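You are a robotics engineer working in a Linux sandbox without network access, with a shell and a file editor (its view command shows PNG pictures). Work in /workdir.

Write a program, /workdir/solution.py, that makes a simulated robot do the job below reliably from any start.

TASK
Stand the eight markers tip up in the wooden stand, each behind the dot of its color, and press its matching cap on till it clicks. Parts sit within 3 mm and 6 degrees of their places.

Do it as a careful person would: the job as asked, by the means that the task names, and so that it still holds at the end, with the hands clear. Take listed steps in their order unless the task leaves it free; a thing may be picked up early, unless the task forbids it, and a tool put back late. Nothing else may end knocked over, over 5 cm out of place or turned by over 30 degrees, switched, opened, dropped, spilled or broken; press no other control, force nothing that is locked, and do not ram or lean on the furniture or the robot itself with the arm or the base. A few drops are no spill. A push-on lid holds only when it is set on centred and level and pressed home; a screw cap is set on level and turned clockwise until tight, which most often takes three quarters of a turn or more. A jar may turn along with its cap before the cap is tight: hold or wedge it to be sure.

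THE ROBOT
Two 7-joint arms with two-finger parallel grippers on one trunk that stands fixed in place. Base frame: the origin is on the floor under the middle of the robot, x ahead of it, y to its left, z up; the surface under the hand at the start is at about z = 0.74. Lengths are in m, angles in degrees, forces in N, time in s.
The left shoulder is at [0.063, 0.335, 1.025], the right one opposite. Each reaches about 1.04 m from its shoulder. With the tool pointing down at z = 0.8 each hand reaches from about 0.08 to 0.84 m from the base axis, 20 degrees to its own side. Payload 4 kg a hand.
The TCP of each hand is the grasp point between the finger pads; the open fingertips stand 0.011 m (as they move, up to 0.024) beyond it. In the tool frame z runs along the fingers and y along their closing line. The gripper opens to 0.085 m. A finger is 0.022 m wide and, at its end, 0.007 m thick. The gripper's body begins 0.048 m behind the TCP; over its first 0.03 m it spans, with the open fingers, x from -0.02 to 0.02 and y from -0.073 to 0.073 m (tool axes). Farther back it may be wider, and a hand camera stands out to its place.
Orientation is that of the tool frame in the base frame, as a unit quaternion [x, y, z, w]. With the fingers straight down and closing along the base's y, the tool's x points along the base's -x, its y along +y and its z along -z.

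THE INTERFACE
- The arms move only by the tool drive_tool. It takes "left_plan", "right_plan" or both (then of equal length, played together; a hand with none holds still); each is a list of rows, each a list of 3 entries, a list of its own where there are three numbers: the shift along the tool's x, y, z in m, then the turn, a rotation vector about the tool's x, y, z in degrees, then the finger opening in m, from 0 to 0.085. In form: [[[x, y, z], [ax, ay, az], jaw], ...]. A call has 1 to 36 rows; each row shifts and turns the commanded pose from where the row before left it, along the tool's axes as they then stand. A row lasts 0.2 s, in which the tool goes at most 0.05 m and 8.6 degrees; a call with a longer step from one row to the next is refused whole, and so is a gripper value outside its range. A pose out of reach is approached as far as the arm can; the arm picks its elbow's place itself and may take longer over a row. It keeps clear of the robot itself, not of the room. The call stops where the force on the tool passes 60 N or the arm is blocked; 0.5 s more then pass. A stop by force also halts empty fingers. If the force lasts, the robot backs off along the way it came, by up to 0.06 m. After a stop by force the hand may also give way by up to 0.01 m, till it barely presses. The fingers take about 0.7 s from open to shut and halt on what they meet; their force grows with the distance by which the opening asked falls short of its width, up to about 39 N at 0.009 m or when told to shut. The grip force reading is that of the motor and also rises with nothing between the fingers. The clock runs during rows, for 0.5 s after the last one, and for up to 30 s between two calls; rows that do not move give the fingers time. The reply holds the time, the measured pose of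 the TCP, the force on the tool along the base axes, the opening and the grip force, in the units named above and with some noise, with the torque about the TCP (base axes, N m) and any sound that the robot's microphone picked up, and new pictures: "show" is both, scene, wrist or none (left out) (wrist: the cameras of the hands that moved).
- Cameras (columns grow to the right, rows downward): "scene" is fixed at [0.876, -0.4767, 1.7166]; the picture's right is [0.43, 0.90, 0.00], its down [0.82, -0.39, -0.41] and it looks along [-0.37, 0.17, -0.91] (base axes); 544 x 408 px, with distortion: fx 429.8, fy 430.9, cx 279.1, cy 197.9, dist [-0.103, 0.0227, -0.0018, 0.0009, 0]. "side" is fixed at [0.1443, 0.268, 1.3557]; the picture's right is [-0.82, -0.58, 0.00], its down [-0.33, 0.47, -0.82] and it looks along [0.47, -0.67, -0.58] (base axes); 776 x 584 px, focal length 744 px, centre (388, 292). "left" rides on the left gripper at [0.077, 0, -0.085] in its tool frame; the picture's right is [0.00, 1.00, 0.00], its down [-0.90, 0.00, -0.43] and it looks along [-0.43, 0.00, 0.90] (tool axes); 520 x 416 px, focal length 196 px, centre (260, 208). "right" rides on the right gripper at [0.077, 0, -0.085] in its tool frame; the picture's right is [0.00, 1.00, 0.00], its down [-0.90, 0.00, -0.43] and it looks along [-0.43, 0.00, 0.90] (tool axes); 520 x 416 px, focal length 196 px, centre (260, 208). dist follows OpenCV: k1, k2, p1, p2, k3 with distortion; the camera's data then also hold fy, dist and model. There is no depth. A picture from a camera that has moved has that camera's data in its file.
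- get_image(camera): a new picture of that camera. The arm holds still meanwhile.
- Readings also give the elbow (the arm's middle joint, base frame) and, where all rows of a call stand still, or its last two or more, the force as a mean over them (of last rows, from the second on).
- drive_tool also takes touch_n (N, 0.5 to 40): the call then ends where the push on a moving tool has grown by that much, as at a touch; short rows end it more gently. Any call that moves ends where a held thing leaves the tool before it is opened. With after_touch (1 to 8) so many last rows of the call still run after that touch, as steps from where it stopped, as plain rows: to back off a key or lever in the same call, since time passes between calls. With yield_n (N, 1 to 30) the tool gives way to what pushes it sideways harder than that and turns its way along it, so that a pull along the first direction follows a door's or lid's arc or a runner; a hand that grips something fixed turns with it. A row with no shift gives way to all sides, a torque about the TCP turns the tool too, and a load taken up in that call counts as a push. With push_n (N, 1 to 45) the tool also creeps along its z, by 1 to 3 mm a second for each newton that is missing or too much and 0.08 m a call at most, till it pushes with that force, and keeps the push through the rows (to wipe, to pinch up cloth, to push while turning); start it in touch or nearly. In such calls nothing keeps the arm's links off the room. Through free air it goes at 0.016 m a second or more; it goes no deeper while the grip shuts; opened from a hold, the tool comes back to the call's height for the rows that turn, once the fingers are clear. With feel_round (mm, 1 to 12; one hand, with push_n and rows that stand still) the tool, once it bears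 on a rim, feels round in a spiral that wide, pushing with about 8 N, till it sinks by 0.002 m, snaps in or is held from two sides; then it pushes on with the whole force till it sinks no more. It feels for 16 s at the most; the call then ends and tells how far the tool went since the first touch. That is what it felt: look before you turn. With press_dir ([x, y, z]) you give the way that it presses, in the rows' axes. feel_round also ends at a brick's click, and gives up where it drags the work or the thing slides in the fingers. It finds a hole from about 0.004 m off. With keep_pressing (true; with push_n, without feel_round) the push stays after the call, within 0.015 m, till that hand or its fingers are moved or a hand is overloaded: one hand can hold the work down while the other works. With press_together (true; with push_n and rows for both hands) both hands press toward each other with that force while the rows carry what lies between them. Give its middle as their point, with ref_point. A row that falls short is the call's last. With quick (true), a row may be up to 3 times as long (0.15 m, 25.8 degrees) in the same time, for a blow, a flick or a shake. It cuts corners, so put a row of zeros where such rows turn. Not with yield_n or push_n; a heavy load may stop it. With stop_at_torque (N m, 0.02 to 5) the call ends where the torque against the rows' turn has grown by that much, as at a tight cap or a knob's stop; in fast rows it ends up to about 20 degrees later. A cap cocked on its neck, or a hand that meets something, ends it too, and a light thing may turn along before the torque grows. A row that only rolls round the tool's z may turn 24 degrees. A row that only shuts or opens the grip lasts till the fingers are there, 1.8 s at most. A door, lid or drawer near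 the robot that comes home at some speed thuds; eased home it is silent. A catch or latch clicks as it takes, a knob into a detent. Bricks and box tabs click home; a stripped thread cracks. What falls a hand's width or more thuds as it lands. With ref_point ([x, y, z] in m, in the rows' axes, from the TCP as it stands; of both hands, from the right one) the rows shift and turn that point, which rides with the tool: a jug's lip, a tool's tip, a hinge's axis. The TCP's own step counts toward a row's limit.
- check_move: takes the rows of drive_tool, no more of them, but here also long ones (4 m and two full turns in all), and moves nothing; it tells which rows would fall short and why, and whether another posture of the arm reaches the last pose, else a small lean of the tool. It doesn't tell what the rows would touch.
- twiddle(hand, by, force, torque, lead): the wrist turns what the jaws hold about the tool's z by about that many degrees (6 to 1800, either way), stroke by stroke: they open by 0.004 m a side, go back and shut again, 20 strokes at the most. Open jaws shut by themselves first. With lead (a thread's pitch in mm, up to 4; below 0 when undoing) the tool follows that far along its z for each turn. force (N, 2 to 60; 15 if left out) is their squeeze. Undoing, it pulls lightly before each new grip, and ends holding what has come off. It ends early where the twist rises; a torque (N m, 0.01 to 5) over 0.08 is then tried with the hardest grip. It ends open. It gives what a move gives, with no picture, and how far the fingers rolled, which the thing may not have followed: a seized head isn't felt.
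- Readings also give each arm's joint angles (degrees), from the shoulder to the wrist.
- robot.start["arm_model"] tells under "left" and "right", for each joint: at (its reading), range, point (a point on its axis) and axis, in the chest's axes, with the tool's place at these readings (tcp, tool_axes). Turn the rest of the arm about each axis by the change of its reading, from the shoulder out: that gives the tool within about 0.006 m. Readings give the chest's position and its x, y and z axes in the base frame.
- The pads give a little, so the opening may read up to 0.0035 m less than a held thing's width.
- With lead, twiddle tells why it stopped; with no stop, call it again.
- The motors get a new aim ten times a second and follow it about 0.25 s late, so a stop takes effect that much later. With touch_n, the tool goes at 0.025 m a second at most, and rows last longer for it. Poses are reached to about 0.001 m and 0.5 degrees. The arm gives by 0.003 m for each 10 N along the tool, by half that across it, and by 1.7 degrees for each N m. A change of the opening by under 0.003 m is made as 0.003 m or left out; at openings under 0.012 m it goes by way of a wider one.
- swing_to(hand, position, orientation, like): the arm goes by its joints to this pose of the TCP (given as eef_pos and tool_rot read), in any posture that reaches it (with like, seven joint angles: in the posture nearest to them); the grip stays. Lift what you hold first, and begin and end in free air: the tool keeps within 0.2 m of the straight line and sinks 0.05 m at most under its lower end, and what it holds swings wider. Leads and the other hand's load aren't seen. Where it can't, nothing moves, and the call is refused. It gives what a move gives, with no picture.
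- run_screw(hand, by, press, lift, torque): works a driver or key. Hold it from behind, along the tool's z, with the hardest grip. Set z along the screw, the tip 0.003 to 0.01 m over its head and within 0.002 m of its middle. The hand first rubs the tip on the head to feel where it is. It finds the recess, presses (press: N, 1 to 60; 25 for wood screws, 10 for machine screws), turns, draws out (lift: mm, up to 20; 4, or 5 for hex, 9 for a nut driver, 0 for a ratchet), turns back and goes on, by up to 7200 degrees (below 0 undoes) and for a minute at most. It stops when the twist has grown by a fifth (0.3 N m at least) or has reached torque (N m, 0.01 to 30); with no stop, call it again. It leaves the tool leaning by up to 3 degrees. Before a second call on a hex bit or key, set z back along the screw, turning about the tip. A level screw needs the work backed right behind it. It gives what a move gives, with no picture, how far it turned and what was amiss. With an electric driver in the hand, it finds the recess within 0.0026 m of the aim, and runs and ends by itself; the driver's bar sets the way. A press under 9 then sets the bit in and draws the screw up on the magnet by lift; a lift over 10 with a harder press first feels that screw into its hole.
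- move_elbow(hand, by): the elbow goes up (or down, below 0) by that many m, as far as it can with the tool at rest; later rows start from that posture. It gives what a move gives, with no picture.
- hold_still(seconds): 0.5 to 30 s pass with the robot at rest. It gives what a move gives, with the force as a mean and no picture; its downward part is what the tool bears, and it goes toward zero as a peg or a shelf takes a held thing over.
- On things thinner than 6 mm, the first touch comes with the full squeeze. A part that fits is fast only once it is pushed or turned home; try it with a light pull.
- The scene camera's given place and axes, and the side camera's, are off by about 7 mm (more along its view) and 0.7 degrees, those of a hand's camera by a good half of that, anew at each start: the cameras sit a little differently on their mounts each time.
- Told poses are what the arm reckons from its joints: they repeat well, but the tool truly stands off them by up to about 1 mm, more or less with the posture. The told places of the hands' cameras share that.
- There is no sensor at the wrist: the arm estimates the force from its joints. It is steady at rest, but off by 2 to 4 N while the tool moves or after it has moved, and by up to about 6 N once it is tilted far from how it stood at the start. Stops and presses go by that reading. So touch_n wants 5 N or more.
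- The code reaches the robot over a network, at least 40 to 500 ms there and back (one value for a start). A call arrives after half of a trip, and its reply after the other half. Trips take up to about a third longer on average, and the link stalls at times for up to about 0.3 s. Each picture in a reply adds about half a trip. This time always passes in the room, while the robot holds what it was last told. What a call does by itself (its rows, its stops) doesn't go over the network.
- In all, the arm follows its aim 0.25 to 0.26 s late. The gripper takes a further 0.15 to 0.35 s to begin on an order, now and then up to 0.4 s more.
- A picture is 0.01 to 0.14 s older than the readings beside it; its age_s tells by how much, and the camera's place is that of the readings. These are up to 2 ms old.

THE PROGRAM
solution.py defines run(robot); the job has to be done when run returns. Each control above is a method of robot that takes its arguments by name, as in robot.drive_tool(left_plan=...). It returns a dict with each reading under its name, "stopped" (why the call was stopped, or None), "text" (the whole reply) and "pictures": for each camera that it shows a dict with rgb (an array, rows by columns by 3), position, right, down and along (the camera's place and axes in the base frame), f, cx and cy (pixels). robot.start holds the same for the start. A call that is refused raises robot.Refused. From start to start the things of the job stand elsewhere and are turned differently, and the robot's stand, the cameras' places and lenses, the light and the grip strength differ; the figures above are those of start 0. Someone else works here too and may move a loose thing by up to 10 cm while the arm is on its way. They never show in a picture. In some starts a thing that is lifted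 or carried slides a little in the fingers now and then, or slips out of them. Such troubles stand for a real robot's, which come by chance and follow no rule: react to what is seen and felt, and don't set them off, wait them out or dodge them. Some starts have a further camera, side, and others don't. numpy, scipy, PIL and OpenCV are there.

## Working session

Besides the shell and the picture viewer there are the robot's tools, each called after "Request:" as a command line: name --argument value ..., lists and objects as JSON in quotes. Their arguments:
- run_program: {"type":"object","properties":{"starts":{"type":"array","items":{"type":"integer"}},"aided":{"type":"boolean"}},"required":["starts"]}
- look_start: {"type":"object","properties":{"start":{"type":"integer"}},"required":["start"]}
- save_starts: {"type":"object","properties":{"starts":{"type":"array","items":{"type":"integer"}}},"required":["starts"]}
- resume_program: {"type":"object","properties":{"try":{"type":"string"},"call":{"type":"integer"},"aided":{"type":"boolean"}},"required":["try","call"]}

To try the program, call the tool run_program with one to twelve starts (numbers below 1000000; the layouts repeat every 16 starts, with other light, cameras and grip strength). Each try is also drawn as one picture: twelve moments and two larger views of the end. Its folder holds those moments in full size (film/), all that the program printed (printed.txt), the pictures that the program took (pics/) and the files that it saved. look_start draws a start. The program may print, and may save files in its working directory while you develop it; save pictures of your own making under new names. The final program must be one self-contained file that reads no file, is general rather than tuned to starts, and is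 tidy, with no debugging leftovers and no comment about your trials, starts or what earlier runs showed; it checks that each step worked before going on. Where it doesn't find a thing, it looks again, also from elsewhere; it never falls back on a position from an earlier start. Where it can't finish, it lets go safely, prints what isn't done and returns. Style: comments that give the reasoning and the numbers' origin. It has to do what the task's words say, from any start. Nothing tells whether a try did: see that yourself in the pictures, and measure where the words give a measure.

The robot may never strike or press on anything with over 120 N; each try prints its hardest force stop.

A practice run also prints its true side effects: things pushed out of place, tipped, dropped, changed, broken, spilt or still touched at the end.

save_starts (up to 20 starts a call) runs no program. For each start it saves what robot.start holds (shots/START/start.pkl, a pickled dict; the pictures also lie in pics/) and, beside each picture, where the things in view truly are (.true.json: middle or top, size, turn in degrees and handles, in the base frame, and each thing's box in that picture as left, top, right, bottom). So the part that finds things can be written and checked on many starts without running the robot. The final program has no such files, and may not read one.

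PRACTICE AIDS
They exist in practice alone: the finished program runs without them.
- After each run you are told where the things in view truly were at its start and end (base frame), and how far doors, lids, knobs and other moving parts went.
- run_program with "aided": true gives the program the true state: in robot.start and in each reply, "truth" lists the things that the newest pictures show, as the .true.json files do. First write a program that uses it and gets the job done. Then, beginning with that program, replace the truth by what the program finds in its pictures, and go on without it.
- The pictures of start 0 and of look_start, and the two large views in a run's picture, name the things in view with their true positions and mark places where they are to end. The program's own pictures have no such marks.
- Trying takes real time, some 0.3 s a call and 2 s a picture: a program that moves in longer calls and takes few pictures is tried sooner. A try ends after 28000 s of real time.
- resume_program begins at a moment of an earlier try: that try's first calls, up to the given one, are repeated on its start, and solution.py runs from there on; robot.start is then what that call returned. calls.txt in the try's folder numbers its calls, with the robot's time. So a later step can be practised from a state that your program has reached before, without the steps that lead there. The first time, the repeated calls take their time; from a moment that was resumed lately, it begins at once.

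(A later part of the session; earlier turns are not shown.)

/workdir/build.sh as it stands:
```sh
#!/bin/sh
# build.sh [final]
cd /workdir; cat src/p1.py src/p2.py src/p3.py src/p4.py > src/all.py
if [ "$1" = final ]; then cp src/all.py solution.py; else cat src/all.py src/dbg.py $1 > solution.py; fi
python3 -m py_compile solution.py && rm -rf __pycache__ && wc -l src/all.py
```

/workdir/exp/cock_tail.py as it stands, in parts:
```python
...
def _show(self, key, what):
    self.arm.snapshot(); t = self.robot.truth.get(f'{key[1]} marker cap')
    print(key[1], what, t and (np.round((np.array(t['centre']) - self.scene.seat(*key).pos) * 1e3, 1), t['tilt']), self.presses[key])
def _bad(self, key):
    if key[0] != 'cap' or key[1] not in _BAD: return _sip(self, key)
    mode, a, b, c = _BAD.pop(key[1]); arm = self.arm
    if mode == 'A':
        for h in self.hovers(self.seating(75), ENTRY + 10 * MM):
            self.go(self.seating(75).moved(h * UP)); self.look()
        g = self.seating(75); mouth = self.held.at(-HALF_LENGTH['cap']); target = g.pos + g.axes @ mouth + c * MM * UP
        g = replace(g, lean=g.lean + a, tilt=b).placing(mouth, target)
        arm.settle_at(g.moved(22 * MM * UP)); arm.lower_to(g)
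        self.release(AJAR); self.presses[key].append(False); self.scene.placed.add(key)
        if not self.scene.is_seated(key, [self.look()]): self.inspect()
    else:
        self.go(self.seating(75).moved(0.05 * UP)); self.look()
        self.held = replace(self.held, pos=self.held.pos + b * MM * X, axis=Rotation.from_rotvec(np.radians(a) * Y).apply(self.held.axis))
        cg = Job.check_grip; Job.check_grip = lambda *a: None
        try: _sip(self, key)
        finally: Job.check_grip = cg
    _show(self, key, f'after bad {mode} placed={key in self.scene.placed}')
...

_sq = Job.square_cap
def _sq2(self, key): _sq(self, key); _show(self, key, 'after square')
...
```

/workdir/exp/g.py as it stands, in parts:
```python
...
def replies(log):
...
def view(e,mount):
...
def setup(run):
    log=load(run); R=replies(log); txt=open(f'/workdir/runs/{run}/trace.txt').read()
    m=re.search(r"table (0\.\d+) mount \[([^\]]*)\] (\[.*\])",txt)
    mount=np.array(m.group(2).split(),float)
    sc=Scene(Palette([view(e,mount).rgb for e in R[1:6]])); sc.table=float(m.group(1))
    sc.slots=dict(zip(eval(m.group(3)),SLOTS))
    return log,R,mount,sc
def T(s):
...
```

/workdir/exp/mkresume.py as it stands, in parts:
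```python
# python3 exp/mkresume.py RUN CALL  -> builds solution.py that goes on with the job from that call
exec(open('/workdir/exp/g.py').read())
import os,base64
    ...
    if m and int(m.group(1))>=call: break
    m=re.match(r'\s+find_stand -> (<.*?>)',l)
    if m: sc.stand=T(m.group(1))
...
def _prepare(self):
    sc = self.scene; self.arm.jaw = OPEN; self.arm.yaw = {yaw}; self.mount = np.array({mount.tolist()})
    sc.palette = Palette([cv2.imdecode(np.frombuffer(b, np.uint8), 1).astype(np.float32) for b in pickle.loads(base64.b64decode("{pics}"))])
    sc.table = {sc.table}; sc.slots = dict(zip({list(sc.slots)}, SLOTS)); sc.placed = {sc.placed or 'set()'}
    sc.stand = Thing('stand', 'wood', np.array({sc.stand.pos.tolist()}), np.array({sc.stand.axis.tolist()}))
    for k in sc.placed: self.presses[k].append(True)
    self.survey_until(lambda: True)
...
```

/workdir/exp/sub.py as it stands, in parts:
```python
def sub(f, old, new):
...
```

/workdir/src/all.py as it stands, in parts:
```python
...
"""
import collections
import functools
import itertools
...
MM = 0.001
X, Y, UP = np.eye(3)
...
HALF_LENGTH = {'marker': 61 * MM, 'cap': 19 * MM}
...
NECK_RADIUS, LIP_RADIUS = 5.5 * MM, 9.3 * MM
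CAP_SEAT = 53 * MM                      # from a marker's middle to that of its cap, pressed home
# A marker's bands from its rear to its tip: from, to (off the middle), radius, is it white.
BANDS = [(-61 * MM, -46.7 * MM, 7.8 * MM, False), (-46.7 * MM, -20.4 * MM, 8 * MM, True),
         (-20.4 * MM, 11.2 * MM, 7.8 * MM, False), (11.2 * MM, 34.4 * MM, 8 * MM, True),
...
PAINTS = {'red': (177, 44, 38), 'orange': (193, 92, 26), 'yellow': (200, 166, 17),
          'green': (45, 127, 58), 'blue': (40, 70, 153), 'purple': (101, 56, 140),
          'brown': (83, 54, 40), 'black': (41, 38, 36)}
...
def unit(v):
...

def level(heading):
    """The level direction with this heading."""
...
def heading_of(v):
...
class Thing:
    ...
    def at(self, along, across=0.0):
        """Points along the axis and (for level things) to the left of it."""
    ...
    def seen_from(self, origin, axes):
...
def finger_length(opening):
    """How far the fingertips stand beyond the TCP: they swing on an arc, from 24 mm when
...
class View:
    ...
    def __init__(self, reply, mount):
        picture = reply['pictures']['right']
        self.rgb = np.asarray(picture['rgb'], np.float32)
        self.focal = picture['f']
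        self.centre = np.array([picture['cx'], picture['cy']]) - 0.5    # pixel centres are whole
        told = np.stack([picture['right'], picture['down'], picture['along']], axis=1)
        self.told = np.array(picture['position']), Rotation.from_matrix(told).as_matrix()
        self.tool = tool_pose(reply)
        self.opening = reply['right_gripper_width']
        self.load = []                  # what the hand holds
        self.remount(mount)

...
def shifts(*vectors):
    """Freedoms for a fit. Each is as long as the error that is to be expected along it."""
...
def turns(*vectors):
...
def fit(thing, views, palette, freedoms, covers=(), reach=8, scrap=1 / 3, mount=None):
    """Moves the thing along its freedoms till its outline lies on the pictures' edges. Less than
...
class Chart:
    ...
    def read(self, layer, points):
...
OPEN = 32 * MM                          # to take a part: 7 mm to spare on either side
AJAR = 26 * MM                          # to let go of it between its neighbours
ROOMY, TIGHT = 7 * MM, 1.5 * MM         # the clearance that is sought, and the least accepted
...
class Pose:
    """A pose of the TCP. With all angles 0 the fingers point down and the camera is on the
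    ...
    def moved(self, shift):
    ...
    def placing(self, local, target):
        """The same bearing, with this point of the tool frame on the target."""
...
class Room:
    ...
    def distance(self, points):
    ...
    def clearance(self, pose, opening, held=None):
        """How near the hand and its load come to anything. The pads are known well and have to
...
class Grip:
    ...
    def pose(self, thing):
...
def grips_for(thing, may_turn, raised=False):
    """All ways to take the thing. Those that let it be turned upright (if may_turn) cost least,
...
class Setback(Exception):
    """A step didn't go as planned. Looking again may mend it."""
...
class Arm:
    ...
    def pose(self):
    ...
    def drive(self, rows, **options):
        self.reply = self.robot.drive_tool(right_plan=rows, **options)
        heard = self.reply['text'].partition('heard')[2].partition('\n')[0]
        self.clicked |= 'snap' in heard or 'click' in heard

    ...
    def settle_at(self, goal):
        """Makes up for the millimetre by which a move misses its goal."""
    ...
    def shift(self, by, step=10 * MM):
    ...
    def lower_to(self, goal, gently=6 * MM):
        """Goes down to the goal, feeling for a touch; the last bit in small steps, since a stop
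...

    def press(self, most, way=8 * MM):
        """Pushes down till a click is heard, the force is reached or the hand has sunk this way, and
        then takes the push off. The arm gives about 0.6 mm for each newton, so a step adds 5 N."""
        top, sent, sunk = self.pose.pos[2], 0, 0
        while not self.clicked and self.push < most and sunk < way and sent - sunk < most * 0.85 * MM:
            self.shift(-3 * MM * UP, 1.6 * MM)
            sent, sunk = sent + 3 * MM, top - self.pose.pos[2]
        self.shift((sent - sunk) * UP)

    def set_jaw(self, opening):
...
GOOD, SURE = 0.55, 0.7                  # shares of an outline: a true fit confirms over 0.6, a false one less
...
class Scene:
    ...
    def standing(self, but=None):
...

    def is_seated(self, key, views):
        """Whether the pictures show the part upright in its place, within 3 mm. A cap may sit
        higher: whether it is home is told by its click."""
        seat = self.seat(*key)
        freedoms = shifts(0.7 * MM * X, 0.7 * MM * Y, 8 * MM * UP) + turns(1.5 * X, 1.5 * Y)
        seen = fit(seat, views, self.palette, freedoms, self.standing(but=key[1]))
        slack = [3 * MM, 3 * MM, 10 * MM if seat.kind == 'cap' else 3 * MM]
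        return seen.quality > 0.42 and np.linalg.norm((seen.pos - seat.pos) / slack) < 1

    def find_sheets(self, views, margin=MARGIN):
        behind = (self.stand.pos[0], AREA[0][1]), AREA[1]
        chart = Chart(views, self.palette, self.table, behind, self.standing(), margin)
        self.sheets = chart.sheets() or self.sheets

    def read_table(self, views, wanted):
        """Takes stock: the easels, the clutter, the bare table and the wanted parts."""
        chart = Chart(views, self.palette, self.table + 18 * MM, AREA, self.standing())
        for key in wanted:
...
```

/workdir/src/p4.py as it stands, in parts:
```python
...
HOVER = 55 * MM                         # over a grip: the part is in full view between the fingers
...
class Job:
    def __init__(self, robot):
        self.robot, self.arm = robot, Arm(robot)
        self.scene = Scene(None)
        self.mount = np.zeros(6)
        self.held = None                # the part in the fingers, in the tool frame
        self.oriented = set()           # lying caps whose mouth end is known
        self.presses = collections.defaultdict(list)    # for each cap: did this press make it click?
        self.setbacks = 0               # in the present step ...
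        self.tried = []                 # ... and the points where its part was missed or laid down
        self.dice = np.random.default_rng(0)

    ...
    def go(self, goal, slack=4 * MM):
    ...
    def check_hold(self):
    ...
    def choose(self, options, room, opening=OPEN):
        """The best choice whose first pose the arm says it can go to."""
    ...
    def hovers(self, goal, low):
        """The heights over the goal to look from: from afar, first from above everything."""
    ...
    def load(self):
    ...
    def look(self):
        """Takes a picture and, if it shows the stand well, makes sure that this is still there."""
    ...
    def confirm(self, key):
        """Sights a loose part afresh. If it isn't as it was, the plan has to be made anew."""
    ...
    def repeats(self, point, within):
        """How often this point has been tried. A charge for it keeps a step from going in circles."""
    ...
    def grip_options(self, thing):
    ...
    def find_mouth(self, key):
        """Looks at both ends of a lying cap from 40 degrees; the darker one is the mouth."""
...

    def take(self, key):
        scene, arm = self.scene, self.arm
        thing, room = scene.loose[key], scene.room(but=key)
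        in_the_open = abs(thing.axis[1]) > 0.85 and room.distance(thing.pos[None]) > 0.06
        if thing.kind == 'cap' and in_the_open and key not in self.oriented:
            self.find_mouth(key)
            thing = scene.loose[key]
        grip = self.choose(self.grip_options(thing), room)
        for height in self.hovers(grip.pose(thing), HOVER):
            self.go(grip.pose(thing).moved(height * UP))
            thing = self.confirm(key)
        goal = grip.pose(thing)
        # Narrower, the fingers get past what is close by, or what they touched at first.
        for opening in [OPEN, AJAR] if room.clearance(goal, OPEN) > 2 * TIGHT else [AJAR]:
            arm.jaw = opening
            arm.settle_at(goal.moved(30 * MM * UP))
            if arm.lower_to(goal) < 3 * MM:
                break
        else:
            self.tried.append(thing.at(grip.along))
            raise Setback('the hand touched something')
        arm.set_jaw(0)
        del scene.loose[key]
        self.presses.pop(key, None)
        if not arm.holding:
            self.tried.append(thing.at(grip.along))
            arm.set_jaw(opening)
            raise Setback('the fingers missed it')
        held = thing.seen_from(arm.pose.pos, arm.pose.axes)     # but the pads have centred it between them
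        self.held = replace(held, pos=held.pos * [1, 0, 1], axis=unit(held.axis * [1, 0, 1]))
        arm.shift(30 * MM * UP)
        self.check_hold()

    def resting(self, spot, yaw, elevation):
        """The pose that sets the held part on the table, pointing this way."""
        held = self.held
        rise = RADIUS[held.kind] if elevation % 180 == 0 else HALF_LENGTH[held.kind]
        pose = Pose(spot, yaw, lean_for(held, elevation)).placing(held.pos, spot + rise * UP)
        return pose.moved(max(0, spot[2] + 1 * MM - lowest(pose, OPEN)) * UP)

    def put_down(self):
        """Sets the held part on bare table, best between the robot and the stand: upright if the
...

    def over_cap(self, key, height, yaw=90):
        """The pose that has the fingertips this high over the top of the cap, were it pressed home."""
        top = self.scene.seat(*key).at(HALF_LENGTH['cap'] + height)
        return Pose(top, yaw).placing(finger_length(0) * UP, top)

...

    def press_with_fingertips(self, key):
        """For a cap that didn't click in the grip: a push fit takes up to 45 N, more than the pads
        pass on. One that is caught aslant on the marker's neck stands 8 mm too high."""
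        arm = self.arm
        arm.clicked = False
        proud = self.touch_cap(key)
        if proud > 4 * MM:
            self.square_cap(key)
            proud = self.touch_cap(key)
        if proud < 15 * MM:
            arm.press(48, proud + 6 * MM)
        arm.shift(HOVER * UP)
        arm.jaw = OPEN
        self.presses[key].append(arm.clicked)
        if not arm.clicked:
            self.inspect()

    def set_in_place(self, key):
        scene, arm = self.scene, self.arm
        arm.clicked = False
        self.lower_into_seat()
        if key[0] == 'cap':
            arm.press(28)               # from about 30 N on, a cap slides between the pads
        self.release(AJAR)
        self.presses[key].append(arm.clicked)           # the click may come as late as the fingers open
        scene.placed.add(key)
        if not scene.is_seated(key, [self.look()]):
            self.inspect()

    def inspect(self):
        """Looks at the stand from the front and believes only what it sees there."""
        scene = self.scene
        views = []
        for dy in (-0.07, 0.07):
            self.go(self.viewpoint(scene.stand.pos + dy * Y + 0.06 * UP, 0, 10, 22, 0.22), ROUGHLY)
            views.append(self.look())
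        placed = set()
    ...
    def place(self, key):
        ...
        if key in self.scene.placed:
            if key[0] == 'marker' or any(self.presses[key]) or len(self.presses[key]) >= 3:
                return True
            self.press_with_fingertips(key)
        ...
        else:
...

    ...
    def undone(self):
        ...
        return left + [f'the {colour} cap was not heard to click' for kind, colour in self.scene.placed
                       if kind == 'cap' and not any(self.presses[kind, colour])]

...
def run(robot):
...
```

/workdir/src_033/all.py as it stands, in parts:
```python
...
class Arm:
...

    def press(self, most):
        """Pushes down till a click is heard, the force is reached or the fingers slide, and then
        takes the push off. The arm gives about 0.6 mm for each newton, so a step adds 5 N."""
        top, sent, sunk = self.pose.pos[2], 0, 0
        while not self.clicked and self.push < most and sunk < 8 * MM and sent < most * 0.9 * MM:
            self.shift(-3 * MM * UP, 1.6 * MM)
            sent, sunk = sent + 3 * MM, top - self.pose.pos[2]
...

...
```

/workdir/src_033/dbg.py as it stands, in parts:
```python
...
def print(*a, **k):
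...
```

```bash
cd /workdir && cat > /tmp/ed4.py <<'E'
exec(open('/workdir/exp/sub.py').read())
s=open('/workdir/src/p4.py').read()
a=s.index('    def over_cap'); b=s.index('    def set_in_place')
s=s[:a]+'''    def press_with_fingertips(self, key):
        """For a cap that didn't click in the grip: a push fit takes up to 45 N, more than the pads
        pass on. But one that stands too high is caught aslant, and force would only wedge it."""
        scene, arm = self.scene, self.arm

        def over_cap(height):
            top = scene.seat(*key).at(HALF_LENGTH['cap'] + height)
            return Pose(top, 90).placing(finger_length(0) * UP, top)

        self.go(over_cap(HOVER))
        self.look()
        arm.set_jaw(0)
        arm.settle_at(over_cap(22 * MM))
        arm.clicked = False
        aslant = arm.lower_to(over_cap(-2 * MM), gently=15 * MM) > ASLANT / 2 + 2 * MM
        if not aslant:
            arm.press(48)
            self.tried.append(scene.seat(*key).pos)
        arm.shift(HOVER * UP)
        arm.jaw = OPEN
        if aslant:
            self.take_off(key)
        elif arm.clicked:
            self.snapped.add(key)
        else:
            self.inspect()

    def take_off(self, key):
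        """Moves an aslant cap to the table, where it rights itself. Its top may be 10 mm off the
        marker's axis, so the fingers open wide, across the row."""
        seat = self.scene.seat(*key)
        cap, yaw = replace(seat, pos=seat.at(ASLANT)), heading_of(np.cross(UP, self.scene.stand.axis)) % 180
        self.grasp(cap, replace(grips_for(cap, False)[0], yaw=yaw), [OPEN + 12 * MM])
        self.put_down()

'''+s[b:]
open('/workdir/src/p4.py','w').write(s)
sub('p1', '''CAP_SEAT = 53 * MM                      # from a marker's middle to that of its cap, pressed home
''', '''CAP_SEAT = 53 * MM                      # from a marker's middle to that of its cap, pressed home
ASLANT = 8 * MM                         # how much higher a cap stands when its mouth catches on the neck
''')
sub('p2', '''    def press(self, most, way=8 * MM):
        """Pushes down till a click is heard, the force is reached or the hand has sunk this way, and
        then takes the push off. The arm gives about 0.6 mm for each newton, so a step adds 5 N."""
        top, sent, sunk = self.pose.pos[2], 0, 0
        while not self.clicked and self.push < most and sunk < way and sent - sunk < most * 0.85 * MM:
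''', '''    def press(self, most):
        """Pushes down till a click is heard, the force is reached or the fingers slide, and then
        takes the push off. The arm gives about 0.6 mm for each newton, so a step adds 5 N."""
        top, sent, sunk = self.pose.pos[2], 0, 0
        while not self.clicked and self.push < most and sunk < 8 * MM and sent < most * 0.9 * MM:
''')
sub('p4', '''        self.presses = collections.defaultdict(list)    # for each cap: did this press make it click?
''', '''        self.snapped = set()            # caps that were heard to click
''')
sub('p1', 'import collections\n', '')
sub('p4', '''and the points where its part was missed or laid down''', '''and the points where its part was missed, laid or pressed''')
sub('p4', '''        self.presses[key].append(arm.clicked)           # the click may come as late as the fingers open
''', '''        if arm.clicked:                 # which may be as late as the fingers open
            self.snapped.add(key)
''')
sub('p4', '''            if key[0] == 'marker' or any(self.presses[key]) or len(self.presses[key]) >= 3:
''', '''            if key[0] == 'marker' or key in self.snapped or self.repeats(self.scene.seat(*key).pos, MM) > 1:
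''')
sub('p4', '''                       if kind == 'cap' and not any(self.presses[kind, colour])]''', '''                       if kind == 'cap' and (kind, colour) not in self.snapped]''')
s=open('/workdir/src/p4.py').read()
a=s.index('    def take(self, key):'); b=s.index('    def resting')
s=s[:a]+'''    def take(self, key):
        scene = self.scene
        thing, room = scene.loose[key], scene.room(but=key)
        in_the_open = abs(thing.axis[1]) > 0.85 and room.distance(thing.pos[None]) > 0.06
        if thing.kind == 'cap' and in_the_open and key not in self.oriented:
            self.find_mouth(key)
            thing = scene.loose[key]
        grip = self.choose(self.grip_options(thing), room)
        for height in self.hovers(grip.pose(thing), HOVER):
            self.go(grip.pose(thing).moved(height * UP))
            thing = self.confirm(key)
        # Narrower, the fingers get past what is close by, or what they touched at first.
        roomy = room.clearance(grip.pose(thing), OPEN) > 2 * TIGHT
        self.grasp(thing, grip, [OPEN, AJAR] if roomy else [AJAR])

    def grasp(self, thing, grip, openings):
        """Comes down on a part from just above it, shuts the fingers and lifts it."""
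        arm, goal, key = self.arm, grip.pose(thing), (thing.kind, thing.colour)
        for opening in openings:
            arm.jaw = opening
            arm.settle_at(goal.moved(30 * MM * UP))
            if arm.lower_to(goal) < 3 * MM:
                break
        else:
            self.tried.append(thing.at(grip.along))
            raise Setback('the hand touched something')
        arm.set_jaw(0)
        self.scene.loose.pop(key, None)
        self.scene.placed.discard(key)
        self.snapped.discard(key)
        if not arm.holding:
            self.tried.append(thing.at(grip.along))
            arm.set_jaw(opening)
            raise Setback('the fingers missed it')
        held = thing.seen_from(arm.pose.pos, arm.pose.axes)     # but the pads have centred it between them
        self.held = replace(held, pos=held.pos * [1, 0, 1], axis=unit(held.axis * [1, 0, 1]))
        arm.shift(30 * MM * UP)
        self.check_hold()

'''+s[b:]
open('/workdir/src/p4.py','w').write(s)
s=open('/workdir/src/p3.py').read()
a=s.index('    def is_seated'); b=s.index('    def find_sheets')
s=s[:a]+'''    def is_seated(self, key, views):
        """Whether the pictures show the part upright in its place, within 3 mm. A cap may sit higher,
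        or aslant by the 15 degrees that its bore allows: whether it is home is told by its click."""
        seat = self.seat(*key)
        freedoms = shifts(0.7 * MM * X, 0.7 * MM * Y, 8 * MM * UP) + turns(1.5 * X, 1.5 * Y)
        slack = [3 * MM, 3 * MM, 10 * MM if seat.kind == 'cap' else 3 * MM]

        def shown(guess, enough):
            seen = fit(guess, views, self.palette, freedoms, self.standing(but=key[1]))
            return seen.quality > enough and np.linalg.norm((seen.pos - guess.pos) / slack) < 1

        half, headings = HALF_LENGTH['cap'], range(0, 360, 45) if seat.kind == 'cap' else ()
        axes = [Rotation.from_rotvec(15 * level(heading), degrees=True).apply(UP) for heading in headings]
        aslant = [replace(seat, pos=seat.at(ASLANT - half) + half * axis, axis=axis) for axis in axes]
        return shown(seat, 0.42) or any(shown(guess, GOOD) for guess in aslant)

'''+s[b:]
open('/workdir/src/p3.py','w').write(s)
s=open('/workdir/exp/cock_tail.py').read()
s=s[:s.index('_sq = Job.square_cap')].replace(', self.presses[key])',', key in self.snapped)').replace(' self.presses[key].append(False);','')
open('/workdir/exp/cock_tail.py','w').write(s)
s=open('/workdir/exp/mkresume.py').read().replace('self.presses[k].append(True)','self.snapped.add(k)')
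open('/workdir/exp/mkresume.py','w').write(s)
E
python3 /tmp/ed4.py; ./build.sh; awk 'length>110' src/all.py; grep -n "presses\|collections" src/all.py
cat > exp/aslant.py <<'E'
exec(open('/workdir/exp/g.py').read())
import glob,multiprocessing
cv2.setNumThreads(1)
def one(run):
    log,R,mount,sc=setup(run) if run[:3] not in('035','036') else (None,)*4
    if log is None:
        _,_,mount,sc=setup('034_start210'); R=replies(load(run))
        # the harness's extra snapshots are not Views
        txt=open(f'/workdir/runs/{run}/trace.txt').read(); L=load(run); keep=[None]
        idx=[i for i,(n,kw,e) in enumerate(L) if kw.get('show')=='wrist']
        R=[None]+[L[i][2] for k,i in enumerate(idx) if not(k and idx[k-1]==i-1) and not (L[i-1][1].get('right_plan') and L[i][2]['right_gripper_width']>.03 and L[i-1][2].get('right_gripper_width',1)<.005)]
        sc.placed={('marker',c) for c in PAINTS}
    out=[]; n=0
    for l in open(f'/workdir/runs/{run}/trace.txt'):
        m=re.match(r'\s+find_stand -> (<.*?>)',l)
        if m: sc.stand=T(m.group(1))
        m=re.match(r'\s+is_seated \[(\w+),(\w+)\] \[(.*?)\] -> (\w+).* q(\S+)>',l)
        if m:
            key=m.group(1,2); ns=list(map(int,re.findall(r'\d+',m.group(3))))
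            if m.group(4)=='True': sc.placed.add(key)
            q0=float(m.group(5))
            if key[0]=='cap' and (m.group(4)=='False' or q0<0.52):
                n+=1
                if q0<0.25 and n%3: continue
                vs=[view(R[k],mount) for k in ns]; seat=sc.seat(*key); half=0.019
                fr=shifts(0.7*MM*X,0.7*MM*Y,8*MM*UP)+turns(1.5*X,1.5*Y)
                qs=[]
                for h in range(0,360,45):
                    ax=Rotation.from_rotvec(15*level(h),degrees=True).apply(UP); g=replace(seat,pos=seat.at(ASLANT-half)+half*ax,axis=ax)
                    f=fit(g,vs,sc.palette,fr,sc.standing(but=key[1])); qs.append(f.quality*(np.linalg.norm((f.pos-g.pos)/[.003,.003,.01])<1))
                out.append((run,key[1],ns[0],len(ns),('marker',key[1]) in sc.placed,q0,round(fit(seat,vs,sc.palette,fr,sc.standing(but=key[1])).quality,2),round(max(qs),2)))
    return out
runs=[r[5:-8] for r in sorted(glob.glob('runs/*/log.pkl')) if r[5:8] in('012','013','034','035','036')]
with multiprocessing.Pool(2) as p: res=sum(p.map(one,runs),[])
print(len(res)); print(np.histogram([r[-1] for r in res if r[0][:3] not in('035','036')],np.arange(0,1.01,.1))[0])
for r in res:
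    if r[-1]>0.36 or r[5]>0.3: print(r)
E
time python3 exp/aslant.py 2>&1 | tail -60
```

```text
1629 src/all.py
58
[19  0  4  3  0  0  0  0  0  0]
('035_start210', 'orange', 18, 2, True, 0.49, 0.52, np.float64(0.61))
('035_start210', 'yellow', 24, 1, True, 0.5, 0.48, np.float64(0.65))
('035_start210', 'green', 32, 2, True, 0.44, 0.42, np.float64(0.61))
('036_start210', 'green', 32, 2, True, 0.4, 0.36, np.float64(0.76))
('036_start210', 'green', 34, 2, True, 0.43, 0.41, np.float64(0.64))
('036_start210', 'blue', 42, 1, True, 0.33, 0.0, np.float64(0.0))
('036_start210', 'blue', 43, 2, True, 0.4, 0.21, np.float64(0.4))
('036_start210', 'blue', 45, 2, True, 0.43, 0.38, np.float64(0.61))
('036_start210', 'purple', 56, 2, True, 0.46, 0.36, np.float64(0.35))
('036_start210', 'purple', 60, 2, True, 0.38, 0.39, np.float64(0.72))
('036_start210', 'purple', 62, 2, True, 0.39, 0.36, np.float64(0.85))
('036_start210', 'purple', 75, 2, True, 0.37, 0.0, np.float64(0.0))
('036_start210', 'purple', 88, 2, True, 0.38, 0.0, np.float64(0.0))
('036_start210', 'purple', 111, 2, True, 0.4, 0.0, np.float64(0.0))
('036_start210', 'purple', 129, 2, True, 0.4, 0.0, np.float64(0.0))
('036_start210', 'purple', 137, 2, True, 0.45, 0.42, np.float64(0.74))
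('036_start210', 'brown', 137, 2, True, 0.15, 0.19, np.float64(0.37))
real	0m13.336s
user	0m22.416s
sys	0m2.099s
```

```bash
cd /workdir && python3 exp/mkresume.py 034_start210 412 >/dev/null && cat exp/cock_tail.py >> solution.py && python3 -m py_compile solution.py; rm -rf __pycache__
```

```text
(no output)
```

Request:
resume_program --try "034_start210" --call 412 --aided true

```text
start 210: the program ran to its end; ended at 1517 s after 540 calls; force stops 0; side effects: none; picture: runs/037_start210/film.png
truly, at the start (base frame, m): marker stand middle [0.574, -0.372, 0.756], turned -95.0 degrees; red marker middle [0.593, -0.108, 0.76], turned -90.0 degrees; orange marker middle [0.593, -0.611, 0.76], turned -90.0 degrees; yellow marker middle [0.593, -0.014, 0.76], turned -90.0 degrees; green marker middle [0.593, -0.155, 0.76], turned -90.0 degrees; blue marker middle [0.593, -0.658, 0.76], turned -90.0 degrees; purple marker middle [0.593, -0.061, 0.76], turned -90.0 degrees; brown marker middle [0.593, -0.705, 0.76], turned -90.0 degrees; black marker middle [0.593, -0.564, 0.76], turned -90.0 degrees; red marker cap middle [0.676, -0.43, 0.759], turned -93.0 degrees; orange marker cap middle [0.659, -0.232, 0.749], turned -33.0 degrees; yellow marker cap middle [0.655, -0.338, 0.759], turned -98.0 degrees; green marker cap middle [0.671, -0.524, 0.759], turned -84.0 degrees; blue marker cap middle [0.655, -0.187, 0.759], turned -92.0 degrees; purple marker cap middle [0.652, -0.474, 0.749], turned -116.0 degrees; brown marker cap middle [0.651, -0.283, 0.759], turned -91.0 degrees
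truly, at the end (base frame, m): marker stand middle [0.574, -0.372, 0.756], turned -95.0 degrees; red marker middle [0.593, -0.247, 0.807], turned -65.0 degrees; orange marker middle [0.59, -0.283, 0.807], turned -19.0 degrees; yellow marker middle [0.587, -0.319, 0.807], turned -18.0 degrees; green marker middle [0.583, -0.355, 0.807], turned -61.0 degrees; blue marker middle [0.58, -0.391, 0.807], turned -33.0 degrees; purple marker middle [0.577, -0.426, 0.807], turned -85.0 degrees; brown marker middle [0.574, -0.463, 0.807], turned -38.0 degrees; black marker middle [0.571, -0.498, 0.807], turned -33.0 degrees; red marker cap middle [0.593, -0.247, 0.86], turned -135.0 degrees; orange marker cap middle [0.59, -0.283, 0.86], turned -83.0 degrees; yellow marker cap middle [0.587, -0.319, 0.86], turned 144.0 degrees; green marker cap middle [0.583, -0.355, 0.86], turned -125.0 degrees; blue marker cap middle [0.58, -0.391, 0.86], turned -117.0 degrees; purple marker cap middle [0.577, -0.426, 0.86], turned -77.0 degrees; brown marker cap middle [0.574, -0.463, 0.86], turned 165.0 degrees
red after bad A placed=True (array([-0.6, -3.7,  7.8]), 12) False
red after fingertips (array([-194.5, -450.7, -101.2]), 0) False
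orange after bad A placed=True (array([0.5, 3.9, 7.9]), 14) False
orange after fingertips (array([-191.6, -336.8, -101.2]), 0) False
yellow after bad A placed=True (array([-0.4, -0. ,  0.7]), 0) False
yellow after fingertips (array([-0.5,  0. , -0.2]), 0) True
green after bad A placed=True (array([-2.1, -4.1,  7.7]), 17) False
green after fingertips (array([-184.3, -262.3, -101.1]), 0) False
blue after bad A placed=True (array([-3.2,  1.8,  6.8]), 11) False
blue after fingertips (array([-181. , -227.1, -101.3]), 0) False
purple after bad A placed=True (array([5. , 2.7, 7.8]), 18) False
purple after fingertips (array([-178. , -193.4, -101.3]), 0) False
brown cap: it does not go in
black cap: it does not go in
All eight markers stand, with their caps on.
calls [540, 95] real 836 cpu 20
```

```bash
cd /workdir && ./build.sh; cp -r src src_038
```

```text
1629 src/all.py
```

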